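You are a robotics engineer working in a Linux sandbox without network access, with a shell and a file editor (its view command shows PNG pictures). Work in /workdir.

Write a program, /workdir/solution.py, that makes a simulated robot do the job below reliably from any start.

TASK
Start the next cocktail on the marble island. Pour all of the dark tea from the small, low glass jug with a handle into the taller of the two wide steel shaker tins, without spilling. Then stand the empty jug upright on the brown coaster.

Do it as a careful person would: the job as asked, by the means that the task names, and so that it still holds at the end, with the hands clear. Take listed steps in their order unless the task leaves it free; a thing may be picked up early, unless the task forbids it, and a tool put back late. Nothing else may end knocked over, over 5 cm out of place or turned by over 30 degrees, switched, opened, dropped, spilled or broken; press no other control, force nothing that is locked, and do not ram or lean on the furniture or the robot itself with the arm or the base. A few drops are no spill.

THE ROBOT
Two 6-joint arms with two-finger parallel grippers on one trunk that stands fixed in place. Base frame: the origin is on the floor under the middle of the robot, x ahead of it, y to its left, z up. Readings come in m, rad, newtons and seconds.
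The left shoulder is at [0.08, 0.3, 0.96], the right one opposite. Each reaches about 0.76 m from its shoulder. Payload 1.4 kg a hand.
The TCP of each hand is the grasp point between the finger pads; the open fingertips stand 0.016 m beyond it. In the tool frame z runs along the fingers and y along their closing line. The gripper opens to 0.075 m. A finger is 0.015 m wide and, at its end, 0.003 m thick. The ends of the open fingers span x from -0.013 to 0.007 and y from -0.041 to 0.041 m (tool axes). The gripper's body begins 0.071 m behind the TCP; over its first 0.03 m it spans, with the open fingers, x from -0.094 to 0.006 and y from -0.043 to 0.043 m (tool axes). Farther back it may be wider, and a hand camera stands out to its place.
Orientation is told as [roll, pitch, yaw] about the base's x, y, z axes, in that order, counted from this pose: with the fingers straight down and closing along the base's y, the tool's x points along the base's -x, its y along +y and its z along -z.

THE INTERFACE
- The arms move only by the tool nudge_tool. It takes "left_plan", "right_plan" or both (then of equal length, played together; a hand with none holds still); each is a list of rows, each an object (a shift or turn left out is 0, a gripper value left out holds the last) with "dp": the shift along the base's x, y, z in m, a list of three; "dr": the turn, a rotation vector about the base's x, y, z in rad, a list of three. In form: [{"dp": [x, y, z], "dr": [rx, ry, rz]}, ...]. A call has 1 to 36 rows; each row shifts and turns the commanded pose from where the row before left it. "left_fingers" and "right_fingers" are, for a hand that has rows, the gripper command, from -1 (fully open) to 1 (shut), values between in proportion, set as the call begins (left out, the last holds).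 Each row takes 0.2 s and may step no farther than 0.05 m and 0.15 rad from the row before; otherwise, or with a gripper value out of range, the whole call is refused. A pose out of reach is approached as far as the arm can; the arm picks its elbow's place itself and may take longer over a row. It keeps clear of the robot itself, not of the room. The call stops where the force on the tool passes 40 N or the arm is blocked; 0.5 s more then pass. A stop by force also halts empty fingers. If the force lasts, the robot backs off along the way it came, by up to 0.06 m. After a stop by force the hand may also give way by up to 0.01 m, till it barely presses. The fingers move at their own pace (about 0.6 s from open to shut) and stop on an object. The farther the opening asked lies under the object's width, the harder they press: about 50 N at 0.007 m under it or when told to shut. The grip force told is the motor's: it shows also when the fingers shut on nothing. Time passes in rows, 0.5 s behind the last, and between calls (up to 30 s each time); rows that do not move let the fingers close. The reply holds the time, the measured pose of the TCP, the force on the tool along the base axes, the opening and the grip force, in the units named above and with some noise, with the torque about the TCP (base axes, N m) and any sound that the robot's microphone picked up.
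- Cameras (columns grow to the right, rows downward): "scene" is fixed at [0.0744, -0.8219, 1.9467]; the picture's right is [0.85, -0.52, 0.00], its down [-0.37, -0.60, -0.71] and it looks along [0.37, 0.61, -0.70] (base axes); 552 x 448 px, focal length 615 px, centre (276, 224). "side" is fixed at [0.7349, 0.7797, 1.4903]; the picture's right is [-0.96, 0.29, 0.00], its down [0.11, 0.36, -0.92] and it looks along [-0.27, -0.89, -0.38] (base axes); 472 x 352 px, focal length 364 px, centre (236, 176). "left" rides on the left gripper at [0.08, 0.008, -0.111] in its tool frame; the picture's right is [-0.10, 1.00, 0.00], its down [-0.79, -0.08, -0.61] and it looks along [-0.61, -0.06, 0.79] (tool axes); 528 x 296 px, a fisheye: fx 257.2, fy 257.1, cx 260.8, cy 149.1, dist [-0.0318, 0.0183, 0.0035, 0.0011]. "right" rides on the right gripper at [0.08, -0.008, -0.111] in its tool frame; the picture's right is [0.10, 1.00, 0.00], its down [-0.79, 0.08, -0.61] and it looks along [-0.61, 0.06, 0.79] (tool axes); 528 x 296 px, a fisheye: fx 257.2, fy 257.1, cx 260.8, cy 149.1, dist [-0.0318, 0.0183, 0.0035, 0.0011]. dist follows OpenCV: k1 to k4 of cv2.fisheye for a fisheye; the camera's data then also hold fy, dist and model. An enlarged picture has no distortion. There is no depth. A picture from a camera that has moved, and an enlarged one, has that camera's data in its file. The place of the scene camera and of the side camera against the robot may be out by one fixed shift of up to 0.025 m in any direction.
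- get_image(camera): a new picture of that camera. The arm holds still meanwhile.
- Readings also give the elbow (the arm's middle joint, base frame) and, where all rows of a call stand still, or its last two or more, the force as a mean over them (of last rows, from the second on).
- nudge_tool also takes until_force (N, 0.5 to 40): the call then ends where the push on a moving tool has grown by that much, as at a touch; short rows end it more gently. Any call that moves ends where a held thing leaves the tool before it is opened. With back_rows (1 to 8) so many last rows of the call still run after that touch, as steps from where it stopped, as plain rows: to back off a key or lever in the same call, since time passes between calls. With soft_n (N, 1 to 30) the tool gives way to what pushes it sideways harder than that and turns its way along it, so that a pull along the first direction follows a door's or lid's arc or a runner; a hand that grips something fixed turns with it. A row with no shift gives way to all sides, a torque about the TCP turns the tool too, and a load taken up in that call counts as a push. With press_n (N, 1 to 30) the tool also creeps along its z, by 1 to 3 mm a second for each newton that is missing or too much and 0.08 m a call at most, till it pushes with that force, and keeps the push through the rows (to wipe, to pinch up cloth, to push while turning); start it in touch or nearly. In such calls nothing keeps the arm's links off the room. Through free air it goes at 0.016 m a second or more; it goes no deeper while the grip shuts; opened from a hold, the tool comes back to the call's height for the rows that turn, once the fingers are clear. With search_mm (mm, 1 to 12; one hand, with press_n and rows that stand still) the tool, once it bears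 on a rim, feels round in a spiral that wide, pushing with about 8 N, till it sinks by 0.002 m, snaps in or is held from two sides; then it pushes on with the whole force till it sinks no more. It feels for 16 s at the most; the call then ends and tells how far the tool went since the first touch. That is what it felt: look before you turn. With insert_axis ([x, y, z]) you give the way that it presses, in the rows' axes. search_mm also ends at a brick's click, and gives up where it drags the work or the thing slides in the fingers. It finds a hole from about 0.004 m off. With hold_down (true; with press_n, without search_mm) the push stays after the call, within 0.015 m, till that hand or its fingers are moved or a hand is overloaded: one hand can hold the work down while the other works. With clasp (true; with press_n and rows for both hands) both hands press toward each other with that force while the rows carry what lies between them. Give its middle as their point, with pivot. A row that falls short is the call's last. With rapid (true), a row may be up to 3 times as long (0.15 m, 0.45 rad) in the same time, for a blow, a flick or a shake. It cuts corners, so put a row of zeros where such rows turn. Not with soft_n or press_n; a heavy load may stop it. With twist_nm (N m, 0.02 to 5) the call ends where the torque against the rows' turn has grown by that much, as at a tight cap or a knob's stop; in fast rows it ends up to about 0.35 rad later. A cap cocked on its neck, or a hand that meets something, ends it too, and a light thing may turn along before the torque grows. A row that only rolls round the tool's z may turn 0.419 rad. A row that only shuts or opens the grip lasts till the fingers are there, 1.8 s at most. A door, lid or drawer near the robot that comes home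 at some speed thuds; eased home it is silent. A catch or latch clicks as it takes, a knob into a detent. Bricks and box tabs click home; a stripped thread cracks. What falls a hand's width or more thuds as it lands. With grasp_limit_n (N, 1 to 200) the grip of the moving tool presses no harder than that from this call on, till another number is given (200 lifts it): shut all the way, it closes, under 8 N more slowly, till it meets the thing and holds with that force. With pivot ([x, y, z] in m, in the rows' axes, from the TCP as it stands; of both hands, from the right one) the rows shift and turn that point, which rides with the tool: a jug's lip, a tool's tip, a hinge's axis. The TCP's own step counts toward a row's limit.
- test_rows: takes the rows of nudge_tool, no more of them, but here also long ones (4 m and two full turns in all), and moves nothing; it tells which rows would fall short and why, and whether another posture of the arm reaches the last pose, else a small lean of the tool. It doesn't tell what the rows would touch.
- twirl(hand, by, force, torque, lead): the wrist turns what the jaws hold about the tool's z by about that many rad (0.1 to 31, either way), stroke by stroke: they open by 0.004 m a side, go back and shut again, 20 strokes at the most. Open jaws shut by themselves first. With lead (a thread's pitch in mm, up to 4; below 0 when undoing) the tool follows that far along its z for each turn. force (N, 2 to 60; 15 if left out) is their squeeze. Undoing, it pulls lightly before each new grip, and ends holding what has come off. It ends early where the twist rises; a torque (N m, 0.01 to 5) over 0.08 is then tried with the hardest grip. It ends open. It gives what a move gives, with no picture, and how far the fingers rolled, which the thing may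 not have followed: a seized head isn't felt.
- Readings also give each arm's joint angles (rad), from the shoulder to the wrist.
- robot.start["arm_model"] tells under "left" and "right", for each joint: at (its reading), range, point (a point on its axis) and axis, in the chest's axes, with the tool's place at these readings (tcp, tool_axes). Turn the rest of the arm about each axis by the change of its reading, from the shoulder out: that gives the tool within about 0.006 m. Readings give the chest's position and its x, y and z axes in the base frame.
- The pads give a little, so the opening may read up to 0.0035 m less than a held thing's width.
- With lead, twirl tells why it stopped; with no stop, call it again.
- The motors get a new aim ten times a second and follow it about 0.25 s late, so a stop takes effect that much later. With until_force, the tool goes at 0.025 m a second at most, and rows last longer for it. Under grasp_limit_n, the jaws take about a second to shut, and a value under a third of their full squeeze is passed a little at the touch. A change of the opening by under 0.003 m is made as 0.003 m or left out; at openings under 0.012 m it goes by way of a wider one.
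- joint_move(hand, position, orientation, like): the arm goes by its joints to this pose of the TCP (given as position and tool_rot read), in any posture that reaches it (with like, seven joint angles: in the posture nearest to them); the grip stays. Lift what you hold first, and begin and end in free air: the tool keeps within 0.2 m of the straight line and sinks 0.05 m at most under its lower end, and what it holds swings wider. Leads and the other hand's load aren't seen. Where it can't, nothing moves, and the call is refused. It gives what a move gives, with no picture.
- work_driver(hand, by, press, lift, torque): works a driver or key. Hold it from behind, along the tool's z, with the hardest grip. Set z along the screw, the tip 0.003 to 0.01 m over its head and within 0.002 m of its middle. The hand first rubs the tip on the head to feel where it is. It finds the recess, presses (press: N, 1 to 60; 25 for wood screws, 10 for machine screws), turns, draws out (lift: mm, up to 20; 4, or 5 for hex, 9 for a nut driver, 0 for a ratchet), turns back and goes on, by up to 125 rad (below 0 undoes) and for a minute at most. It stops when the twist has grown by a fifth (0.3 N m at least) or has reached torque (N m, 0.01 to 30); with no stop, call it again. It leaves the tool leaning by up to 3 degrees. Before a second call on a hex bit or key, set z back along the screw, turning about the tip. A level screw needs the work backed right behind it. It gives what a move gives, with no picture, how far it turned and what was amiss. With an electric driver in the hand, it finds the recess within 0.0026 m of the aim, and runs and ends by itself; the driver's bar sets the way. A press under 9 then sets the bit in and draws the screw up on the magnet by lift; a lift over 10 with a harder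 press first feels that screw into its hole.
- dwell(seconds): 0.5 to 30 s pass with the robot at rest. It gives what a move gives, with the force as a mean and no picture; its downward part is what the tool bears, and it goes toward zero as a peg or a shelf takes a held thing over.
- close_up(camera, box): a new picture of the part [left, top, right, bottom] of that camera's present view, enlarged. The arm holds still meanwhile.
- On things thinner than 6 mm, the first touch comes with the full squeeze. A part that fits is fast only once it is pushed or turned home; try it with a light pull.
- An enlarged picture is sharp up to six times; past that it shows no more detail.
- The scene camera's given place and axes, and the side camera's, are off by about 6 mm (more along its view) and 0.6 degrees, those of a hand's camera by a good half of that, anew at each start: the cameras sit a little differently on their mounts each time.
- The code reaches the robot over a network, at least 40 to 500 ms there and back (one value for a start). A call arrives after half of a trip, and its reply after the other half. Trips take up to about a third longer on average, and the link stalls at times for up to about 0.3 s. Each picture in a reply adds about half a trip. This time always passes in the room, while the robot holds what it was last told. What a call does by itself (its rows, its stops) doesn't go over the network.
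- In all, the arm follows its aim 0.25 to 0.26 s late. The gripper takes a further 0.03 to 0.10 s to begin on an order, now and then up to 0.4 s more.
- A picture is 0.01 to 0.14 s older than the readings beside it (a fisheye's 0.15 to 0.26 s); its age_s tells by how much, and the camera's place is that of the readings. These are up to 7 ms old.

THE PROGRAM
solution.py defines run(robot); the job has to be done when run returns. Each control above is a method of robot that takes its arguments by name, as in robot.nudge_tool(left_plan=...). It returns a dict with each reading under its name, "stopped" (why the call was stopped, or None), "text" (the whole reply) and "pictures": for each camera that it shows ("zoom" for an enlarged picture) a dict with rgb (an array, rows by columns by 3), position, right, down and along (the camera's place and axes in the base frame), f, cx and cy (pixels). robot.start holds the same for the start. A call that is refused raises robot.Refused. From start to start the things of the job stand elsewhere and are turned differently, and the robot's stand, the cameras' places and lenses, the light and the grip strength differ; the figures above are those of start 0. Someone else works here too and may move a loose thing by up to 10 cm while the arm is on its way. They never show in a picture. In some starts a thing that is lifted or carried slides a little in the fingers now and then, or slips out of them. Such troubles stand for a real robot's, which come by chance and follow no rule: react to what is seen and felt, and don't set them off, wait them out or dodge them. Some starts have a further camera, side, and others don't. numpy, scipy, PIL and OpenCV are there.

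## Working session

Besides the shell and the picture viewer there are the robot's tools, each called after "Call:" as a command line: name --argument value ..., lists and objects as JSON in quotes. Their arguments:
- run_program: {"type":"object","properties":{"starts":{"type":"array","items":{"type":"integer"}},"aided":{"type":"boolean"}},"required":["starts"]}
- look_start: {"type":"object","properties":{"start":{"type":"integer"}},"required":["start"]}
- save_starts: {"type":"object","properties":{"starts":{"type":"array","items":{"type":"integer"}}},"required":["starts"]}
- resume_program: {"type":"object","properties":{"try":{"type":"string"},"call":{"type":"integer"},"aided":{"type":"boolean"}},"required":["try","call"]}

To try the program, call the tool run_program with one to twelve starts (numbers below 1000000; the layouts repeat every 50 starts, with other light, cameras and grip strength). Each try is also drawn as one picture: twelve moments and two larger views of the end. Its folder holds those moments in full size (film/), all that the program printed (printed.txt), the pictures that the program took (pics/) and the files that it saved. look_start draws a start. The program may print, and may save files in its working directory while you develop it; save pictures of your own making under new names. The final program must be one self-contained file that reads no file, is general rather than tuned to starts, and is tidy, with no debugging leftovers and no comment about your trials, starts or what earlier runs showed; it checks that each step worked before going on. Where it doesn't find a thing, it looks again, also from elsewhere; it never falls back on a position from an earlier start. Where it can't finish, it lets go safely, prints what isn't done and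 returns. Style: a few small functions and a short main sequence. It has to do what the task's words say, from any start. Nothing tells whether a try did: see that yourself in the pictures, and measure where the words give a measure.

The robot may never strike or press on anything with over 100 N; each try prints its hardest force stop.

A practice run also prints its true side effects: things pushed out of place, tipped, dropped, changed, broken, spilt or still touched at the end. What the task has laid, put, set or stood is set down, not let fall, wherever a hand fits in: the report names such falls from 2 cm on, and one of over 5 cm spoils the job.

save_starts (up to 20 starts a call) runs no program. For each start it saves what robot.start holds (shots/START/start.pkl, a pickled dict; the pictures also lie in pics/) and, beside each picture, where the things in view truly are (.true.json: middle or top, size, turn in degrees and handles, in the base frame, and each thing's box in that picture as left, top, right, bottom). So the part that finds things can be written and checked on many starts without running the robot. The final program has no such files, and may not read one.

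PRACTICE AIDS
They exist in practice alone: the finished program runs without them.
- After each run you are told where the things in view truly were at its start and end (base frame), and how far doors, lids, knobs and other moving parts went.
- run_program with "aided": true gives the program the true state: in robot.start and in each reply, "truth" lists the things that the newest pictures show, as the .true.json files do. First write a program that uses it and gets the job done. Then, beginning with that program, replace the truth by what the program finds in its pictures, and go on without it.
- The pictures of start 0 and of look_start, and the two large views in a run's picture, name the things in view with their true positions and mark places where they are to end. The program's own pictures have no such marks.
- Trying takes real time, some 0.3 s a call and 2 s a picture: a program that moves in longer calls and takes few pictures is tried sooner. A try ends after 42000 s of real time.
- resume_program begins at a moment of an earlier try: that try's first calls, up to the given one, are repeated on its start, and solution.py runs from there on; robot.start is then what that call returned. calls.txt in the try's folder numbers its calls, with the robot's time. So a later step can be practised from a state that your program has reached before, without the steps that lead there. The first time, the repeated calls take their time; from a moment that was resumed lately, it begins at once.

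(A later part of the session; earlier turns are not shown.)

```bash
cd /workdir && cat src/b_fit.py src/c_find.py
```

```text
# ---------------------------------------------------------------- fitting outlines to pictures

def project(picture, points):
    """Columns and rows at which points appear."""
    relative = (points - picture["position"]) @ np.array([picture["right"], picture["down"], picture["along"]]).T
    x, y, z = np.moveaxis(relative, -1, 0)
    if "dist" in picture:
        radius = np.hypot(x, y) + 1e-9
        angle = np.arctan2(radius, z)
        scale = angle * np.polyval([*picture["dist"][::-1], 1], angle ** 2) / radius
    else:
        scale = 1 / np.maximum(z, 1e-3)
    return (picture["cx"] - 0.5 + picture["f"] * x * scale,
            picture["cy"] - 0.5 + picture.get("fy", picture["f"]) * y * scale)


def pixels_per_metre(picture, point):
    return picture["f"] / np.linalg.norm(point - picture["position"])


def sample(image, columns, rows):
    return cv2.remap(image, columns.astype(np.float32), rows.astype(np.float32), cv2.INTER_LINEAR)


def blurred(image, sigma):
    return cv2.GaussianBlur(image, (0, 0), sigma)


def edge_field(rgb):
    """Direction of sharp edges and thin lines as a doubled-angle vector, however faint, and their strength."""
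    image = blurred(rgb.astype(np.float32), 0.6)
    image -= blurred(image, 1.7)
    dx, dy = cv2.Sobel(image, -1, 1, 0, scale=1 / 8), cv2.Sobel(image, -1, 0, 1, scale=1 / 8)
    xx, yy, xy = (dx * dx).sum(-1), (dy * dy).sum(-1), (dx * dy).sum(-1)
    energy = xx + yy
    grain = np.median(energy[::3, ::3]) + 0.1
    weight = 1 / (energy + 0.6 * blurred(energy, 2.0) + 1.5 * grain)
    strength = -1.5 / (1 + np.sqrt(energy / grain) / 5)
    return np.dstack([(yy - xx) * weight, -2 * xy * weight, strength - strength.mean()])


def curve(points):
    """Points along a line, each with the line's direction."""
    direction = np.gradient(points, axis=0)
    return np.hstack([points, direction / np.linalg.norm(direction, axis=1, keepdims=True)])


def ring(radii, heights, angles):
    return curve(np.reshape(radii, (-1, 1)) * level(angles) + np.outer(heights, UP))


def flanks(radii, heights, eye, grow):
    """The two silhouette lines of a turned body with this profile."""
    z = np.linspace(heights[0], heights[-1], 24)
    radius = np.interp(z, heights, radii) + grow
    opening = np.arccos(np.clip((radius + np.gradient(radius, z) * (eye[2] - z)) / np.hypot(*eye[:2]), -1, 1))
    return np.vstack([ring(radius, z, angle_of(eye) + side * opening) for side in (1, -1)])


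def glass_outline(eye, grow):
    """The jug's rim, flanks and rounded foot as seen from the eye, swollen by grow."""
    front = np.linspace(-1.5, 1.5, 48)
    under = np.arctan2(np.cos(front) * np.hypot(*eye[:2]) - 0.04, eye[2])
    corner = max(0.003 + grow, 0.0)
    return np.vstack([ring(0.0455 + grow, 0.0655, np.linspace(0, 2 * np.pi, 72)),
                      ring(0.0374 + corner * np.cos(under), 0.003 - corner * np.sin(under), angle_of(eye) + front),
                      flanks((0.0406, 0.0412, 0.042, 0.0432, 0.0453), (0.005, 0.016, 0.04, 0.052, 0.061), eye, grow)])


def handle_outline(eye, grow):
    """The two sides of the handle's loop, and the spout."""
    sweep = np.linspace(-1.75, 1.9, 30)
    loop = curve(np.outer(np.cos(sweep), (-0.0182, 0, 0)) + np.outer(np.sin(sweep), (-0.0033, 0, 0.0204))
                 + (-0.0502, 0, 0.0344))
    across = np.cross(loop[:, 3:], eye - loop[:, :3])
    across = np.pad((0.0035 + grow) * across / np.linalg.norm(across, axis=1, keepdims=True), ((0, 0), (0, 3)))
    angles = np.linspace(-0.3, 0.3, 21)
    return np.vstack([loop + across, loop - across, ring(0.0546 + grow - 0.024 * abs(angles), 0.0653, angles)])


def tin_outline(eye, grow):
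    angles = np.linspace(0, 2 * np.pi, 96)
    return np.vstack([ring(0.046 + grow, TIN_HEIGHT + 0.5 * grow * np.cos(angles), angle_of(-eye) + angles),
                      flanks((0.0384, 0.0435, 0.045, 0.0462), (0.06, 0.12, 0.14, 0.17), eye, grow)])


def coaster_outline(eye, grow):
    front = angle_of(eye) + np.linspace(-1.5, 1.5, 36)
    return np.vstack([ring(COASTER_RADIUS + grow, -0.7 * grow, front),
                      ring(COASTER_RADIUS + grow, COASTER_HEIGHT + 0.7 * grow, front + np.pi)])


def lines_of(outlines, picture, pose, gap):
    """Points, directions and weights of a thing's outlines: edges belong on them, and not a gap outside."""
    eye = (picture["position"] - place_of(pose)) @ pose[:3, :3]
    return np.vstack([np.pad(outline(eye, grow), ((0, 0), (0, 1)), constant_values=weight)
                      for outline in outlines for grow, weight in ((-gap, 0.3), (0.0, 1.0), (gap, -0.9))])


def agreement(picture, field, lines, poses):
    """How well the lines at each pose lie on the picture's edges: about 0 by chance."""
    u, v = project(picture, apply(poses, lines[:, :3]))
    ends = project(picture, apply(poses[0], np.stack([lines[:, :3], lines[:, :3] + 0.001 * lines[:, 3:6]])))
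    du, dv = np.diff(ends, axis=1)[:, 0]
    length = np.hypot(du, dv) + 1e-6
    wanted = np.stack([(du * du - dv * dv) / length, 2 * du * dv / length, length], 1)[:, :field.shape[2]] * lines[:, 6:]
    return sample(field, u, v).reshape(len(poses), -1) @ wanted.ravel() / (length.max() * (lines[:, 6] == 1).sum())


def fit(picture, outlines, guess, spread, pivot):
    """The pose near the guess whose outlines fit the picture best, and their agreement.

    spread gives the expected errors along and about the thing's own axes, turns about the pivot.
    """
    def poses_at(offsets):
        steps = offsets * spread
        return guess @ frame(pivot + steps[:, :3], steps[:, 3:]) @ frame(np.negative(pivot))

    random = np.random.default_rng(0)
    directions = picture["edges"][..., :2].copy()
    scale = pixels_per_metre(picture, place_of(guess) + pivot[2] * UP)
    offsets = np.vstack([np.zeros(6), random.normal(size=(8000, 6))])
    for sigma in np.geomspace(np.clip(0.15 * max(spread[:3]) * scale, 1.5, 6.0), 1.0, 6):
        field = blurred(directions, sigma)
        lines = lines_of(outlines, picture, poses_at(offsets[:1])[0], max(0.002, 1.5 * sigma / scale))
        for _ in range(4):
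            score = agreement(picture, field, lines, poses_at(offsets))
            order = np.argsort(0.004 * (offsets ** 2).sum(1) / sigma - score)[:80]
            best, quality = offsets[order], score[order[0]]
            parents, a, b = best[random.integers(len(best), size=(3, 600))]
            children = parents + random.uniform(0, 0.8, (600, 1)) * (a - b) + 0.01 * sigma * random.normal(size=(600, 6))
            offsets = np.vstack([best, children])
    return poses_at(best[:1])[0], quality


def turned_to_fit(picture, jug, trust):
    """The jug turned about its axis to where handle and spout show; trust favours its present turn."""
    field = blurred(picture["edges"], 1.6)
    body = lines_of([glass_outline], picture, jug, 0.003)
    width = round(0.0018 * pixels_per_metre(picture, place_of(jug)))
    for u, v in zip(*project(picture, apply(jug, body[body[:, 6] > 0, :3]))):
        cv2.circle(field, (round(u), round(v)), width, (0, 0, 0), -1)
    turns = np.radians(np.arange(0, 360, 3.0))
    poses = jug @ upright((0, 0, 0), turns)
    votes = [agreement(picture, field, lines_of([handle_outline], picture, pose, 0.003), pose[None])[0] for pose in poses]
    return poses[np.argmax(votes + trust * np.cos(turns))]


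def shows_tea(picture, jug):
    """Whether the bottom of the jug is clearly bluer than the rest of the picture."""
    rgb = picture["rgb"].astype(np.float32) + 8
    tint = np.log(rgb[..., 2] / rgb[..., 1])
    points = 0.03 * level(np.radians(np.r_[-130:-59:5, 60:131:5])) + 0.008 * UP
    return np.median(sample(tint, *project(picture, apply(jug[None], points)))) > np.median(tint) + 0.1


# ---------------------------------------------------------------- finding the things

class Kind(NamedTuple):
    """What a thing looks like."""
    name: str
    outline: Callable
    middle: float       # height of the point that cameras aim at
    disc: tuple         # radius and height of its telling colour from above, and how much the disc's edge tells
    colour: Callable    # that colour's strength, from log red, green and blue against the marble
    sure: float         # agreement from which a fit counts


JUG = Kind("jug", glass_outline, 0.033, (0.039, 0.03, 1), lambda r, g, b: 2.5 * (b - r), 0.095)
TIN = Kind("tall tin", tin_outline, TIN_HEIGHT, (TIN_RIM, TIN_HEIGHT, 3), lambda r, g, b: -0.6 * g - 0.15, 0.17)
COASTER = Kind("coaster", coaster_outline, COASTER_HEIGHT, (COASTER_RADIUS, COASTER_HEIGHT, 3),
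               lambda r, g, b: 2 * (r - b) - 0.3, 0.16)

# Expected errors of a guess: along and about the thing's axes, in m and rad.
WIDE = np.array([0.05, 0.05, 0.02, 0.02, 0.02, 0.05])
FIXED = np.array([0.02, 0.02, 0.02, 0.005, 0.005, 0.05])
FAR = np.array([0.025, 0.025, 0.025, 0.04, 0.04, 0.05])
NEAR = np.array([0.013, 0.013, 0.013, 0.04, 0.04, 0.05])
FINE = np.array([0.005, 0.005, 0.005, 0.03, 0.03, 0.05])
HELD = np.array([0.004, 0.003, 0.008, 0.03, 0.12, 0.04])


def likely_places(picture, kind):
    """Where on the counter the picture shows a disc of the thing's colour and size, best first."""
    step, (radius, height, edge_weight) = 0.002, kind.disc
    x, y = np.meshgrid(np.arange(0.33, 0.93, step), np.arange(-0.55, 0.55, step), indexing="ij")
    grid = np.dstack([x, y, np.full_like(x, COUNTER_Z)])
    view = sample(picture["rgb"].astype(np.float32), *project(picture, grid + height * UP))
    light = view.sum(-1)
    marble = np.median(view[light >= 0.6 * np.percentile(light, 90)], 0)
    cue = np.clip(kind.colour(*np.moveaxis(np.log((view + 8) / (marble + 8)), -1, 0)), 0, 1) * (light > 0)
    dv, du = np.mgrid[-34:35, -34:35]
    out, doubled = np.hypot(du, dv) * step / radius, 2 * np.arctan2(dv, du)
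    disc, rim, around = (zone / zone.sum() for zone in (out < 0.9, abs(out - 1) < 0.03, (out > 1.1) & (out < 1.35)))
    edges = blurred(edge_field(view), 1.0)
    roundness = -cv2.filter2D(edges[..., 0], -1, np.cos(doubled) * rim) - cv2.filter2D(edges[..., 1], -1, np.sin(doubled) * rim)
    colour = cv2.filter2D(cue, -1, disc)
    score = colour - 0.3 * cv2.filter2D(cue, -1, around) + edge_weight * roundness
    score -= 1.5 * np.maximum(np.hypot(x - 0.5, y) - 0.25, 0)
    peaks = (score == cv2.dilate(score, np.ones((31, 31)))) & (colour > 0.3) & (x > 0.4) & (x < 0.82) & (abs(y) < 0.47)
    return [upright(place) for place in grid[peaks][np.argsort(-score[peaks])[:4]]]


def on_counter(pose, camera, is_fixed):
    """The pose put on the counter by what the camera knows least: a fixed one the range, a hand's its pitch."""
    ray, drop = place_of(pose) - camera["position"], camera["position"][2] - COUNTER_Z
    scale = drop / -ray[2] if is_fixed else np.sqrt(max(ray @ ray - drop ** 2, 0) / (ray[:2] @ ray[:2]))
    return upright([*(camera["position"] + scale * ray)[:2], COUNTER_Z], yaw_of(pose))


class Sight:
    """Where the things stand, in the frame that the hands' readings give."""

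    def __init__(self, robot, hands):
        self.robot, self.hands = robot, hands
        self.fixed = [camera for camera in ("scene", "side") if camera in robot.start["pictures"]]
        self.at = {}
        self.offset = np.zeros(3)   # from where the fixed cameras see things to where the hands do
        self.picture = None         # the newest enlarged picture

    def posts(self, *kinds):
        sizes = {TIN: (TIN_RIM, TIN_HEIGHT), JUG: (JUG_RIM, JUG_HEIGHT)}
        return [(*self.at[kind][:2, 3], sizes[kind][0], self.at[kind][2, 3] + sizes[kind][1])
                for kind in kinds if kind in self.at]

    def shift_all(self, by):
        self.offset = self.offset + by
        self.at = {kind: shifted(pose, by) for kind, pose in self.at.items()}

    def enlarge(self, camera, pose, height, radius):
        """Take an enlarged picture of a ball this high over the pose; False if that is out of view."""
        view = self.robot.start["pictures"][camera]
        if camera in self.hands:
            pose = self.hands[camera].first_pose @ np.linalg.inv(self.hands[camera].pose) @ pose
        point = apply(pose, height * UP)[0]
        centre, size = np.array(project(view, point)), np.array(view["rgb"].shape[1::-1])
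        if (centre < 0).any() or (centre > size).any():
            return False
        half = radius * pixels_per_metre(view, point)
        box = [*np.clip(centre - half, 0, size - 20), *np.clip(centre + half, 20, size)]
        self.picture = self.robot.close_up(camera=camera, box=[int(edge) for edge in box])["pictures"]["zoom"]
        self.picture["edges"] = edge_field(self.picture["rgb"])
        return True

    def measure(self, camera, kind, guess, spread, trust=0.03):
        """The thing's pose near the guess as this camera sees it, or None."""
        if not self.enlarge(camera, guess, kind.middle, 0.06 + 2 * spread[0]):
            return None
        if camera in self.fixed and kind is not TIN and TIN in self.at:
            mouth = place_of(self.at[TIN]) - self.offset + ring(1.05 * TIN_RIM, TIN_HEIGHT, np.linspace(0, 6, 24))[:, :3]
            cv2.fillConvexPoly(self.picture["edges"], np.stack(project(self.picture, mouth), 1).astype(np.int32), (0, 0, 0))
        pose, quality = fit(self.picture, [kind.outline], guess, spread, kind.middle * UP)
        if kind is JUG:
            pose, quality = fit(self.picture, [glass_outline, handle_outline], turned_to_fit(self.picture, pose, trust),
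                                np.minimum(spread, FINE), kind.middle * UP)
        return pose if quality > kind.sure else None

    def search(self, kind, cameras):
        """Look for the thing on the whole counter, or near its last place, with one camera after the other."""
        for camera in cameras:
            is_fixed = camera in self.fixed
            offset = self.offset * is_fixed
            picture = self.robot.get_image(camera=camera)["pictures"][camera]
            guesses = [(pose, FIXED if is_fixed else FAR) for pose in likely_places(picture, kind)]
            if kind in self.at:
                last = shifted(self.at[kind], -offset)
                guesses = [guess for guess in guesses if apart(guess[0], last) < 0.17] + [(last, WIDE)] * (kind is JUG)
            for guess, spread in guesses:
                pose = self.measure(camera, kind, guess, spread, trust=0.0)
                if pose is not None and abs(pose[2, 3] - COUNTER_Z) < 0.05:
                    pose = on_counter(pose, picture, True) if is_fixed else stood_up(pose, kind.middle * UP)
                    self.at[kind] = shifted(pose, offset)
                    return True
        return False

    def align(self, hand):
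        """Shift all that is known to where this hand, from its lookout, sees the jug and the coaster."""
        seen = {}
        for kind in (kind for kind in (JUG, COASTER) if kind in self.at):
            pose = self.measure(hand.name, kind, self.at[kind], FAR)
            if pose is not None:
                seen[kind] = on_counter(pose, self.picture, False)
        shifts = [place_of(pose) - place_of(self.at[kind]) for kind, pose in seen.items()]
        if shifts:
            if np.linalg.norm(shifts[0] - shifts[-1]) > 0.035:
                raise Trouble("the jug or the coaster has been moved")
            self.shift_all(shifts[0])
        self.at.update(seen)

    def confirm(self, hand, kind, spread, point):
        """Whether the hand sees the thing about where it is expected; that point of it is then known well."""
        hand.wait()
        pose = self.measure(hand.name, kind, self.at[kind], spread)
        if pose is None:
            self.search(kind, self.fixed + [hand.name])
            return False
        pose = stood_up(pose, point)
        shift = place_of(pose) - place_of(self.at[kind])
        in_place = np.linalg.norm(shift[:2]) < 2.3 * spread[0]
        if in_place:
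            self.shift_all(shift)
        self.at[kind] = pose
        return in_place

    def check_grip(self, hand):
        """Measure how the jug now lies in the fingers, and return its pose."""
        hand.wait()
        jug = hand.pose @ np.linalg.inv(hand.grip)
        if self.enlarge(hand.name, jug, JUG.middle, 0.08):
            pose, quality = fit(self.picture, [glass_outline, handle_outline], jug, HELD, place_of(hand.grip))
            if quality > JUG.sure:
                jug, hand.grip = pose, np.linalg.inv(pose) @ hand.pose
        return jug
```

```bash
cd /workdir && cat src/d_hand.py src/e_job.py; cat harness.py
```

```text
# ---------------------------------------------------------------- moving

class Hand:
    """One arm: its last readings, and smooth moves through waypoints."""

    def __init__(self, robot, name):
        self.robot, self.name = robot, name
        inward = -np.sign(SHOULDER[name][1]) * np.radians(25)
        self.rest = tool((0.25, SHOULDER[name][1], 1.02), 0.0, np.radians(25))
        self.lookout = tool(SHOULDER[name] + 0.37 * level(inward) + 0.155 * UP, inward, np.radians(40))
        self.grip = None    # the hand's pose in the frame of the jug that it holds
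        self.read(robot.start)
        self.first_pose = self.aim = self.pose

    def read(self, reply):
        turn = Rotation.from_euler("xyz", reply[f"{self.name}_tool_rot"]).as_rotvec()
        self.pose = frame(reply[f"{self.name}_position"], turn) @ tool((0, 0, 0), 0.0, 0.0)
        self.gap = reply[f"{self.name}_finger_gap"]
        if self.grip is not None and self.gap < 0.002:
            self.grip, self.aim = None, self.pose
            raise Trouble("the jug slipped out of the fingers")

    def wait(self, seconds=0.5):
        self.read(self.robot.dwell(seconds=seconds))

    def send(self, rows, **options):
        reply = self.robot.nudge_tool(**{f"{self.name}_plan": rows}, **options)
        self.read(reply)
        if reply["stopped"] or "out of reach" in reply["text"]:
            self.aim = self.pose
            return False
        return True

    def move(self, *waypoints, speed=0.15, turn_speed=0.6, correct=1.0):
        """Ease through the waypoints; correct is how much of the arm's present lag is made up."""
        waypoints = np.array([along([self.aim, self.pose], np.array([correct]))[0], *waypoints])
        shift, turn = (np.linalg.norm(step, axis=1) for step in step_between(waypoints[:-1], waypoints[1:]))
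        clock = np.cumsum([0, *np.maximum(shift / speed, turn / turn_speed) + 1e-6])
        pieces = int(np.ceil(clock[-1] / 5.8))
        count = int(np.ceil(1.1 * clock[-1] / pieces / 0.2)) + 2
        pace = np.minimum(np.minimum(np.arange(count), np.arange(count)[::-1]) + 1, 3.0)
        part = np.cumsum([0, *pace]) / pace.sum()
        for piece in range(pieces):
            poses = along(waypoints, np.interp((piece + part) / pieces * clock[-1], clock, np.arange(len(clock))))
            self.aim = poses[-1]
            if not self.send([{"dp": dp.tolist(), "dr": dr.tolist()} for dp, dr in zip(*step_between(poses[:-1], poses[1:]))]):
                return False
        return True

    def miss(self, goal):
        return np.linalg.norm(place_of(goal) - place_of(self.pose))

    def settle(self, goal, tolerance=0.003):
        """Move to the goal, and again while the soft joints leave the hand beside it."""
        self.move(goal, speed=0.05)
        for _ in range(2):
            if self.miss(goal) > tolerance:
                self.move(goal, speed=0.05, correct=0.7)

    def open_to(self, gap, force=60):
        self.send([{}] * 5, grasp_limit_n=force, **{f"{self.name}_fingers": 1 - 2 * gap / 0.075})

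    def travel(self, goal, posts):
        """Go to the goal by the one of a few routes that keeps best clear of the posts."""
        def drawn_in(pose, by):
            return shifted(pose, -by * level(bearing(self.name, pose)))

        routes = [[goal]] + [[drawn_in(self.pose, first), drawn_in(goal, last), goal]
                             for first, last in product((0, 0.05, 0.1, 0.17), repeat=2)]
        least, tightness = np.array([path_risk(self.name, [self.pose, *route], posts, self.grip) for route in routes]).T
        best = np.argmin(tightness)
        if least[best] < -CLEARANCE:
            raise Trouble(f"the {self.name} arm has no clear way")
        self.move(*routes[best], speed=0.15 if self.grip is None else 0.09)
        if self.miss(goal) > 0.04:
            raise Trouble(f"the {self.name} arm did not get where it was sent")

    def sink(self, depth):
        """Aim lower by this much; returns how far the hand really went."""
        height = self.pose[2, 3]
        self.move(shifted(self.aim, -depth * UP), speed=0.03, correct=0)
        return height - self.pose[2, 3]

    def touch_down(self):
        """Lower the held jug till the hand no longer follows, let it swing level, and ease the push."""
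        self.sink(0.015)
        if not any(self.sink(0.009) < 0.003 for _ in range(9)):
            raise Trouble("the jug met nothing to stand on")
        if droop(self.grip) > 0.008:
            self.open_to(0, force=3)
            self.sink(droop(self.grip) - 0.005)
        self.move(self.pose, correct=0.4)


# ---------------------------------------------------------------- the job

class Job:
    """The steps of the job; each checks its work and raises Trouble if it has to be tried again."""

    def __init__(self, robot):
        self.hands = {name: Hand(robot, name) for name in SHOULDER}
        self.sight = Sight(robot, self.hands)
        self.origin = None      # where the jug was last picked up

    def withdraw(self):
        for hand in self.hands.values():
            if hand.miss(hand.rest) > 0.04:
                hand.travel(hand.rest, self.sight.posts(TIN))

    def look_out(self, hand):
        self.withdraw()
        hand.open_to(OPENING)
        hand.move(hand.lookout)
        hand.wait()
        self.sight.align(hand)

    def survey(self, hand):
        """Find the things with the fixed cameras, or else with the hands', and leave this hand at its lookout."""
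        self.withdraw()
        missing = [kind for kind in (TIN, JUG, COASTER) if not self.sight.search(kind, self.sight.fixed)]
        for looker in [other for other in self.hands.values() if missing and other is not hand] + [hand]:
            self.look_out(looker)
            missing = [kind for kind in missing if not self.sight.search(kind, [looker.name])]
        for kind in missing:
            if kind not in self.sight.at:
                raise Trouble(f"the {kind.name} was not found")

    def approach(self, hand, kind, viewpoint, point):
        """Bring the hand to its viewpoint of the thing, following the thing if it has been moved."""
        for _ in range(4):
            hand.travel(viewpoint(self.sight.at[kind]), self.sight.posts(TIN, *[JUG] * (hand.grip is None)))
            if self.sight.confirm(hand, kind, NEAR, point):
                return
        raise Trouble(f"the {hand.name} hand lost sight of the {kind.name}")

    def take(self, hand, grip):
        """Close in on the jug by sight, grip it and lift it a little."""
        sight = self.sight
        far, near = ((0.07, 0.045), (0.03, 0.01)) if grip is HANDLE_GRIP else ((0.095, 0.045), (0.0, 0.035))
        self.approach(hand, JUG, lambda jug: drawn_back(jug @ grip, *far), place_of(grip))
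        if hold_margin(hand.name, sight.at[JUG], grip, sight.posts(TIN)) < -0.005:
            raise Trouble("the jug stands badly for this grip")
        hand.settle(drawn_back(sight.at[JUG] @ grip, *near), 0.006)
        if not sight.confirm(hand, JUG, 1.5 * FINE, place_of(grip)):
            raise Trouble("the jug is no longer in front of the fingers")
        hand.settle(sight.at[JUG] @ grip)
        hand.open_to(0)
        self.origin = sight.at[JUG]
        hand.grip = np.linalg.inv(self.origin) @ hand.pose
        hand.wait()
        hand.move(lifted(hand.name, hand.pose, 0.06), speed=0.05)
        if grip is HANDLE_GRIP:
            sight.check_grip(hand)

    def put(self, hand, place):
        """Set the held jug down there and draw the open hand away."""
        goal = shifted(place @ levelled(hand.grip), droop(hand.grip) * UP)
        hand.travel(lifted(hand.name, goal, 0.035), self.sight.posts(TIN))
        hand.settle(shifted(goal, 0.015 * UP), 0.004)
        self.release(hand)

    def release(self, hand):
        if hand.grip is not None:
            hand.touch_down()
            self.sight.at[JUG] = stood_up(hand.pose @ np.linalg.inv(levelled(hand.grip)), place_of(hand.grip))
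        hand.grip = None
        hand.open_to(OPENING)
        hand.move(drawn_back(hand.pose, 0.005, 0.04), drawn_back(hand.pose, 0.08, 0.055), speed=0.06)

    def get_hold(self, taker):
        """Take the jug by its handle with this hand, turning it on the counter first where needed."""
        sight = self.sight
        for _ in range(5):
            self.survey(taker)
            jug, posts = sight.at[JUG], sight.posts(TIN)
            if hold_margin(taker.name, jug, HANDLE_GRIP, posts) > 0.006:
                return self.take(taker, HANDLE_GRIP)
            spots = free_spots(jug, sight.at[TIN], sight.at[COASTER])
            name, grip, goal = plan_move(jug, spots, posts, taker.name, possible_holds(jug, posts))
            if name != taker.name:
                self.look_out(self.hands[name])
            self.take(self.hands[name], grip)
            self.put(self.hands[name], shifted(goal, place_of(self.origin) - place_of(jug)))
        raise Trouble("the jug's handle could not be brought within reach")

    def pour(self):
        """Tip the jug over the tall tin till it is empty."""
        hand, sight = self.hands["right"], self.sight
        self.get_hold(hand)
        hand.travel(overhead(hand.name, self.origin) @ hand.grip, sight.posts(TIN))
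        for _ in range(4):
            self.approach(hand, TIN, lambda tin: beside(tin) @ hand.grip, TIN_HEIGHT * UP)
            sight.check_grip(hand)
            settings, spare = plan_pour(sight.at[TIN], hand.grip, sight.posts(TIN))
            if spare < -0.012:
                raise Trouble("the tin is out of reach for pouring")
            poses = pour_poses(sight.at[TIN], *settings) @ hand.grip
            hand.move(*poses[:3], speed=0.06, turn_speed=0.3)
            if sight.confirm(hand, TIN, 1.5 * FINE, TIN_HEIGHT * UP):
                sight.check_grip(hand)
                poses = pour_poses(sight.at[TIN], *settings) @ hand.grip
                hand.settle(poses[2], 0.005)
                hand.move(*poses[3:10], turn_speed=0.22, correct=0.5)
                hand.move(*poses[10:], turn_speed=0.22, correct=0.5)
                hand.wait(3)
                hand.move(*poses[11:1:-1], turn_speed=0.5, correct=0)
            hand.move(poses[0], turn_speed=0.5)
            hand.travel(beside(sight.at[TIN]) @ hand.grip, sight.posts(TIN))
            jug = sight.check_grip(hand)
            if not shows_tea(sight.picture, jug):
                return
        raise Trouble("there is still tea in the jug")

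    def landing(self, hand):
        """The jug's pose on the coaster for this hand, or None if it does not reach there."""
        grip = HANDLE_GRIP if hand.grip is None else levelled(hand.grip)
        place, spare = plan_landing(hand.name, self.sight.at[COASTER], grip, self.sight.posts(TIN))
        return place if spare > -0.002 else None

    def set_aside(self, hand, taker):
        """Put the held jug down near where it stood, its handle towards the taker."""
        sight = self.sight
        spots = free_spots(self.origin, sight.at[TIN], sight.at[COASTER])
        _, _, place = plan_move(self.origin, spots, sight.posts(TIN), taker, [(hand.name, levelled(hand.grip))])
        if hand.pose[2, 3] > COUNTER_Z + TIN_HEIGHT:
            hand.travel(overhead(hand.name, place) @ hand.grip, sight.posts(TIN))
        self.put(hand, place)

    def land(self):
        """Stand the jug on the coaster, by way of the left hand if the right one does not reach it."""
        hand, sight = self.hands["right"], self.sight
        if hand.grip is not None and self.landing(hand) is None:
            self.set_aside(hand, "left")
        if hand.grip is None:
            hand = self.hands["left"]
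            self.get_hold(hand)
        else:
            hand.travel(overhead(hand.name, sight.at[COASTER]) @ hand.grip, sight.posts(TIN))

        def viewpoint(_):
            place = self.landing(hand)
            if place is None:
                raise Trouble(f"the {hand.name} hand does not reach the coaster")
            return drawn_back(place @ levelled(hand.grip), 0.07, 0.055 + droop(hand.grip))

        self.approach(hand, COASTER, viewpoint, COASTER_HEIGHT * UP)
        sight.check_grip(hand)
        viewpoint(None)
        self.put(hand, self.landing(hand))
        hand.wait()
        jug = sight.measure(hand.name, JUG, sight.at[JUG], NEAR)
        coaster = sight.measure(hand.name, COASTER, sight.at[COASTER], NEAR)
        if jug is None or apart(jug, sight.at[COASTER] if coaster is None else coaster) > 0.022:
            raise Trouble("the jug is not seen on the middle of the coaster")
        self.withdraw()

    def let_go(self):
        """Set down what is held, and draw the hands clear."""
        for hand in self.hands.values():
            try:
                if hand.grip is not None:
                    self.set_aside(hand, hand.name)
            except Trouble:
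                pass
            if hand.grip is not None or (hand.pose[2, 3] < COUNTER_Z + 0.14 and hand.pose[0, 3] > 0.42):
                self.release(hand)
        self.withdraw()


def run(robot):
    job = Job(robot)
    steps = {"pouring the tea into the tall tin": job.pour, "standing the jug on the coaster": job.land}
    for _ in range(8):
        try:
            for name, step in list(steps.items()):
                step()
                del steps[name]
            return
        except (Trouble, robot.Refused) as trouble:
            print(f"Trouble while {name}: {trouble}.")
            with suppress(Trouble, robot.Refused):
                job.let_go()
    print("Not done:", " and ".join(steps))


# ================= dev harness (not part of the final program)
import pickle, traceback, time
_run = run
def run(robot):
    TR={}; TEXT=[]; LOG=[]; ST={'t':0,'call':0,'job':None,'prev':{}}
    def say(*a): TEXT.append(f"{ST['call']:3d} {ST['t']:5.0f} "+' '.join(map(str,a)))
    def mm(v): return (np.asarray(v)*1000).round().astype(int).tolist()
    NAMES={'jug':'small glass jug','tall tin':'large shaker tin','coaster':'coaster'}
    def note(r):
        for t in r.get('truth') or []:
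            n=t['name']
            if n in NAMES.values() and n in TR and np.linalg.norm(np.subtract(TR[n]['centre'],t['centre']))>0.012 and (n!='small glass jug' or not ST.get('touched')):
                say('MOVED',n,TR[n]['centre'],'->',t['centre'],TR[n]['yaw'],t['yaw']); print('moved:',n)
            if n=='small glass jug': ST['touched']=ST['job'] is not None and any(h.grip is not None for h in ST['job'].hands.values())
            TR[n]=t
        ST['t']=r.get('time_s',ST['t'])
    def tpose(kind):
        t=TR.get(NAMES[kind.name])
        if t is None: return None
        y=np.radians(t['yaw']); c=np.array(t['centre'])
        return upright(c-0.0333*UP+0.01*level(y),y) if kind is JUG else upright([*c[:2],COUNTER_Z])
    class R:
        Refused=robot.Refused; start=robot.start
        def __getattr__(s,n):
            def f(**k):
                ST['call']+=1; r=getattr(robot,n)(**k); note(r)
                if n=='nudge_tool':
                    if any(v==1 for a,v in k.items() if a.endswith('fingers')): ST['touched']=True
                    if r['stopped'] or 'out of reach' in r['text']: say('  STOP',r['stopped'],[l for l in r['text'].split('\n') if 'reach' in l][:1])
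                return r
            return f
    note(robot.start); G=globals(); _fit=G['fit']; LAST={}
    def fit2(picture,outlines,guess,spread,pivot):
        pose,q=_fit(picture,outlines,guess,spread,pivot); LAST.update(pose=pose,q=q,picture=picture); return pose,q
    G['fit']=fit2
    def keep(**k):
        p={a:b for a,b in LAST['picture'].items() if a not in('edges','rgb')}; p['jpg']=cv2.imencode('.png',LAST['picture']['rgb'])[1]
        LOG.append(dict(k,z=p,fit=LAST['pose'],q=LAST['q'],truth={n:TR.get(n) for n in NAMES.values()},call=ST['call']))
    def wrap_method(cls,name,before=None,after=None):
        f=getattr(cls,name)
        def g(s,*a,**k):
            c=before(s,*a,**k) if before else None
            r=f(s,*a,**k)
            if after: after(s,c,r,*a,**k)
            return r
        setattr(cls,name,g)
    def m_after(s,c,r,camera,kind,guess,spread,trust=0.03):
        if not LAST: say('  measure',camera,kind.name,'out of view'); return
        P=LAST['pose']; T=tpose(kind); pt=kind.middle*UP; keep(camera=camera,kind=kind.name,guess=guess,spread=spread,ok=r is not None)
        say(f"  #{len(LOG)-1} {camera} {kind.name} s{spread[0]*1000:.0f} q{LAST['q']:.2f}",'' if r is not None else 'REJECT','-guess',mm((apply(P,pt)-apply(guess,pt))[0]),'-true',T is not None and mm((apply(P,pt)-apply(T,pt))[0]),f"yaw{np.degrees(wrap(yaw_of(P)-yaw_of(T))):.0f} tilt{np.degrees(np.arccos(P[2,2])):.0f}" if kind is JUG and T is not None else '')
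    wrap_method(Sight,'measure',lambda *a,**k:LAST.clear(),m_after)
    def g_after(s,old,r,hand):
        if not LAST: return
        keep(camera=hand.name,kind='held',guess=hand.pose@np.linalg.inv(old),spread=HELD,ok=True); g=hand.grip; t=TR.get('small glass jug',{})
        rgb=s.picture['rgb'].astype(np.float32)+8; tint=np.log(rgb[...,2]/rgb[...,1]); pts=0.03*level(np.radians(np.r_[-130:-59:5,60:131:5]))+0.008*UP
        tea=np.median(sample(tint,*project(s.picture,apply(r[None],pts))))-np.median(tint)
        say(f"  #{len(LOG)-1} grip q{LAST['q']:.2f}",mm(place_of(g)-place_of(HANDLE_GRIP)),'rot',np.degrees(step_between(HANDLE_GRIP,g)[1]).round().tolist(),'gap',hand.gap,'true tilt',t.get('tilt'),'z',t.get('foot_top_z',[0])[0],f'tea {tea:.2f}')
    wrap_method(Sight,'check_grip',lambda s,h:(LAST.clear(),h.grip)[1],g_after)
    for n in('survey','pour','land','let_go','set_aside'): wrap_method(Job,n,lambda s,*a,n=n:(ST.update(job=s),say(n,*[getattr(x,'name',x) for x in a])))
    wrap_method(Job,'take',lambda s,h,g:say('take',h.name,'H' if g is HANDLE_GRIP else 'W'),lambda s,c,r,h,g:say('  lifted',mm(h.pose[2,3]-(s.origin@h.grip)[2,3]),'gap',h.gap))
    wrap_method(Job,'put',lambda s,h,p:say('put',h.name,mm(place_of(p)),round(np.degrees(yaw_of(p)))),lambda s,c,r,h,p:say('  put off by',mm(place_of(s.sight.at[JUG])-place_of(p))))
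    def mv_after(s,c,r,*w,**k):
        if ST.get('td') is not None: ST['td'].append(mm(s.pose[2,3]-c[2,3]))
        if k.get('turn_speed')==0.22:
            say('  poured',r,mm(place_of(s.pose)-place_of(w[-1])))
            if 'truth' in robot.start:
                R().get_image(camera='scene'); j=TR['small glass jug']; say('   jug-tin',mm(np.subtract(j['centre'],TR['large shaker tin']['centre'])-0.0875*UP),'planned',mm(apply(w[-1]@np.linalg.inv(s.grip),np.array([-0.01,0,0.0335]))[0]-place_of(ST['job'].sight.at[TIN])-TIN_HEIGHT*UP),'tilt',j['tilt'])
    wrap_method(Hand,'move',lambda s,*a,**k:s.pose,mv_after)
    wrap_method(Hand,'touch_down',lambda s:ST.update(td=[]),lambda s,c,r:(say('  down',ST['td']),ST.update(td=None)))
    _print=print
    def print2(*a): say('PRINT',*a); _print(*a)
    G['print']=print2
    try: _run(R())
    except Exception: say(traceback.format_exc()); _print(traceback.format_exc()[-600:])
    finally: pickle.dump(LOG,open('log.pkl','wb')); open('text.txt','w').write('\n'.join(TEXT)+'\n')
```

```bash
cd /workdir; cat brief.py; cat tplan.py; ls; ls runs runs/013_*
```

```text
import sys,re,glob
for f in sorted(glob.glob(f'runs/{sys.argv[1]}/text.txt')):
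    print('==',f.split('/')[1]); o=[]
    for l in open(f):
        t=l[10:].strip(); m=re.match(r'#(\d+) (\w+) (.*?) s(\d+) q([\d.]+) (REJECT)? ?-guess (\[.*?\]) -true (\[.*?\]|False) ?(yaw(-?\d+))?',t)
        if m:
            i,cam,kind,s,q,rej,g,tr,_,yaw=m.groups(); g=eval(g); q=float(q); lim={'jug':.13,'tall tin':.23,'coaster':.2}[kind]
            far=max(map(abs,g))>(7 if s=='8' else 20 if s=='13' else 40) or (tr!='False' and max(map(abs,eval(tr)))>35)
            if rej or q<lim or far or (yaw and abs(int(yaw))>4): o.append(f"#{i} {cam} {kind} s{s} q{q} {rej or ''} g{g} t{tr} y{yaw}")
        elif 'grip' in t and t.startswith('#'):
            m=re.match(r'#(\d+) grip q([\d.]+) (\[.*?\]) rot (\[.*?\]).*tea (.*)',t); p,r=eval(m[3]),eval(m[4])
            o.append(f"g{int(r[1])}" +(f"(#{m[1]} q{m[2]} {p} {r})" if float(m[2])<.12 or max(map(abs,p))>7 or max(abs(r[0]),abs(r[2]))>3 else '')+f"t{m[5][:-1] if 0 else m[5]}".replace('0.','.'))
        elif t.startswith('jug-tin'):
            a,b=[eval(x) for x in re.findall(r'\[.*?\]',t)]; o.append('err'+str([x-y for x,y in zip(a,b)]))
        elif t.startswith(('survey','poured True','pour','put r','put l')) and not t.startswith('poured False'): continue
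        else: o.append(re.sub(r' gap.*','',t)[:110] if not l.startswith(('Trace','  File')) else l)
    print(' | '.join(o).replace(', ',','))
exec(open('src/a_geom.py').read())
import json,glob,time
def alltruth(i):
    T={}
    for f in glob.glob(f'shots/{i}/pics/*.true.json'):
        for t in json.load(open(f))['things']: T[t['name']]=t
    return T
def truth(i):
    T=alltruth(i)
    P=lambda n:np.array([*T[n]['centre'][:2],0.915]); y=np.radians(T['small glass jug']['yaw'])
    return upright(P('small glass jug')+0.01*level(y),y),upright(P('large shaker tin')),upright(P('coaster')),upright(P('vodka bottle'))
if __name__=='__main__':
  print(list(alltruth(0)))
  for i in range(40):
    jug,tin,co,bo=truth(i); posts=[(*place_of(tin)[:2],TIN_RIM,1.09)]; B=[(*place_of(bo)[:2],0.04,1.24)]
    def bgap(n,poses,g):
        poses=np.array(poses); return min(gap_to(B,apply(poses,HAND_BALLS[:,:3]),HAND_BALLS[:,3]).min(),gap_to(B,arm_slack(n,poses)[1],0.04).min(),gap_to(B,apply(poses@np.linalg.inv(g),JUG_POINTS)).min())
    o=f'{i:2d} yaw {np.degrees(yaw_of(jug)):4.0f}'; bg=1
    for k in range(5):
        m=hold_margin('right',jug,HANDLE_GRIP,posts)
        if m>0.004: break
        old=jug
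        try: n,g,jug=plan_move(jug,free_spots(jug,tin,co),posts,'right',possible_holds(jug,posts))
        except Trouble as e: o+=' TROUBLE'; break
        bg=min(bg,bgap(n,along([old@g,jug@g],np.linspace(0,1,9)),g))
        o+=f" {n[0]}{'H' if g is HANDLE_GRIP else 'W'}>{np.degrees(yaw_of(jug)):.0f}"
    opt,pm=plan_pour(tin,HANDLE_GRIP,posts); P0=pour_poses(tin,*opt)[0]@HANDLE_GRIP
    up=lifted('right',jug@HANDLE_GRIP,0.04); oh=overhead('right',up)
    r=[path_risk('right',w,posts,HANDLE_GRIP)[0]*1000 for w in ([up,oh],[oh,beside(tin)],[beside(tin),P0])]
    land,lm=plan_landing('right',co,HANDLE_GRIP,posts); ll=plan_landing('left',co,HANDLE_GRIP,posts)[1]
    v=drawn_back(land@HANDLE_GRIP,0.07,0.06)
    r2=[path_risk('right',w,posts,HANDLE_GRIP)[0]*1000 for w in ([beside(tin),overhead('right',v)],[overhead('right',v),v])]
    print(f'{o:32s} hold {m*1000:3.0f} pour {pm*1000:3.0f} land {lm*1000:3.0f} {ll*1000:3.0f}',np.round(r).astype(int),np.round(r2).astype(int),f'bottle {bg*1000:.0f}')
aided_main.py
bench.py
brief.py
collect_main.py
dev_head.py
dv.py
e1.py
e2.py
e3.py
feas.py
feas2.py
fit0.py
harness.py
kin.py
lay.py
mk.sh
mont.py
ov.py
pics
runs
shots
show.py
solution.py
src
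start0
survey_main.py
t1.py
t10.py
t11.py
t12.py
t13.py
t14.py
t15.py
t16.py
t17.py
t18.py
t19.py
t2.py
t3.py
t4.py
t5.py
t6.py
t7.py
t8.py
t9.py
tplan.py
v
runs:
003_start0
003_start3
003_start4
004_start0
004_start8
005_start0
006_start0
007_start0
007_start2
008_start0
008_start8
009_start1
009_start2
009_start3
009_start4
009_start5
009_start6
010_start5
011_start10
011_start13
011_start17
011_start20
011_start23
011_start26
011_start30
011_start33
011_start36
011_start39
012_start0
012_start4
013_start1
013_start13
013_start2
013_start3
013_start30
013_start38
013_start5
013_start7

runs/013_start1:
calls.txt
film
film.png
log.pkl
pics
printed.txt
solution.py
text.txt

runs/013_start13:
calls.txt
film
film.png
log.pkl
pics
printed.txt
solution.py
text.txt

runs/013_start2:
calls.txt
film
film.png
log.pkl
pics
printed.txt
solution.py
text.txt

runs/013_start3:
calls.txt
film
film.png
log.pkl
pics
printed.txt
solution.py
text.txt

runs/013_start30:
calls.txt
film
film.png
log.pkl
pics
printed.txt
solution.py
text.txt

runs/013_start38:
calls.txt
film
film.png
log.pkl
pics
printed.txt
solution.py
text.txt

runs/013_start5:
calls.txt
film
film.png
log.pkl
pics
printed.txt
solution.py
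text.txt

runs/013_start7:
calls.txt
film
film.png
log.pkl
pics
printed.txt
solution.py
text.txt
```

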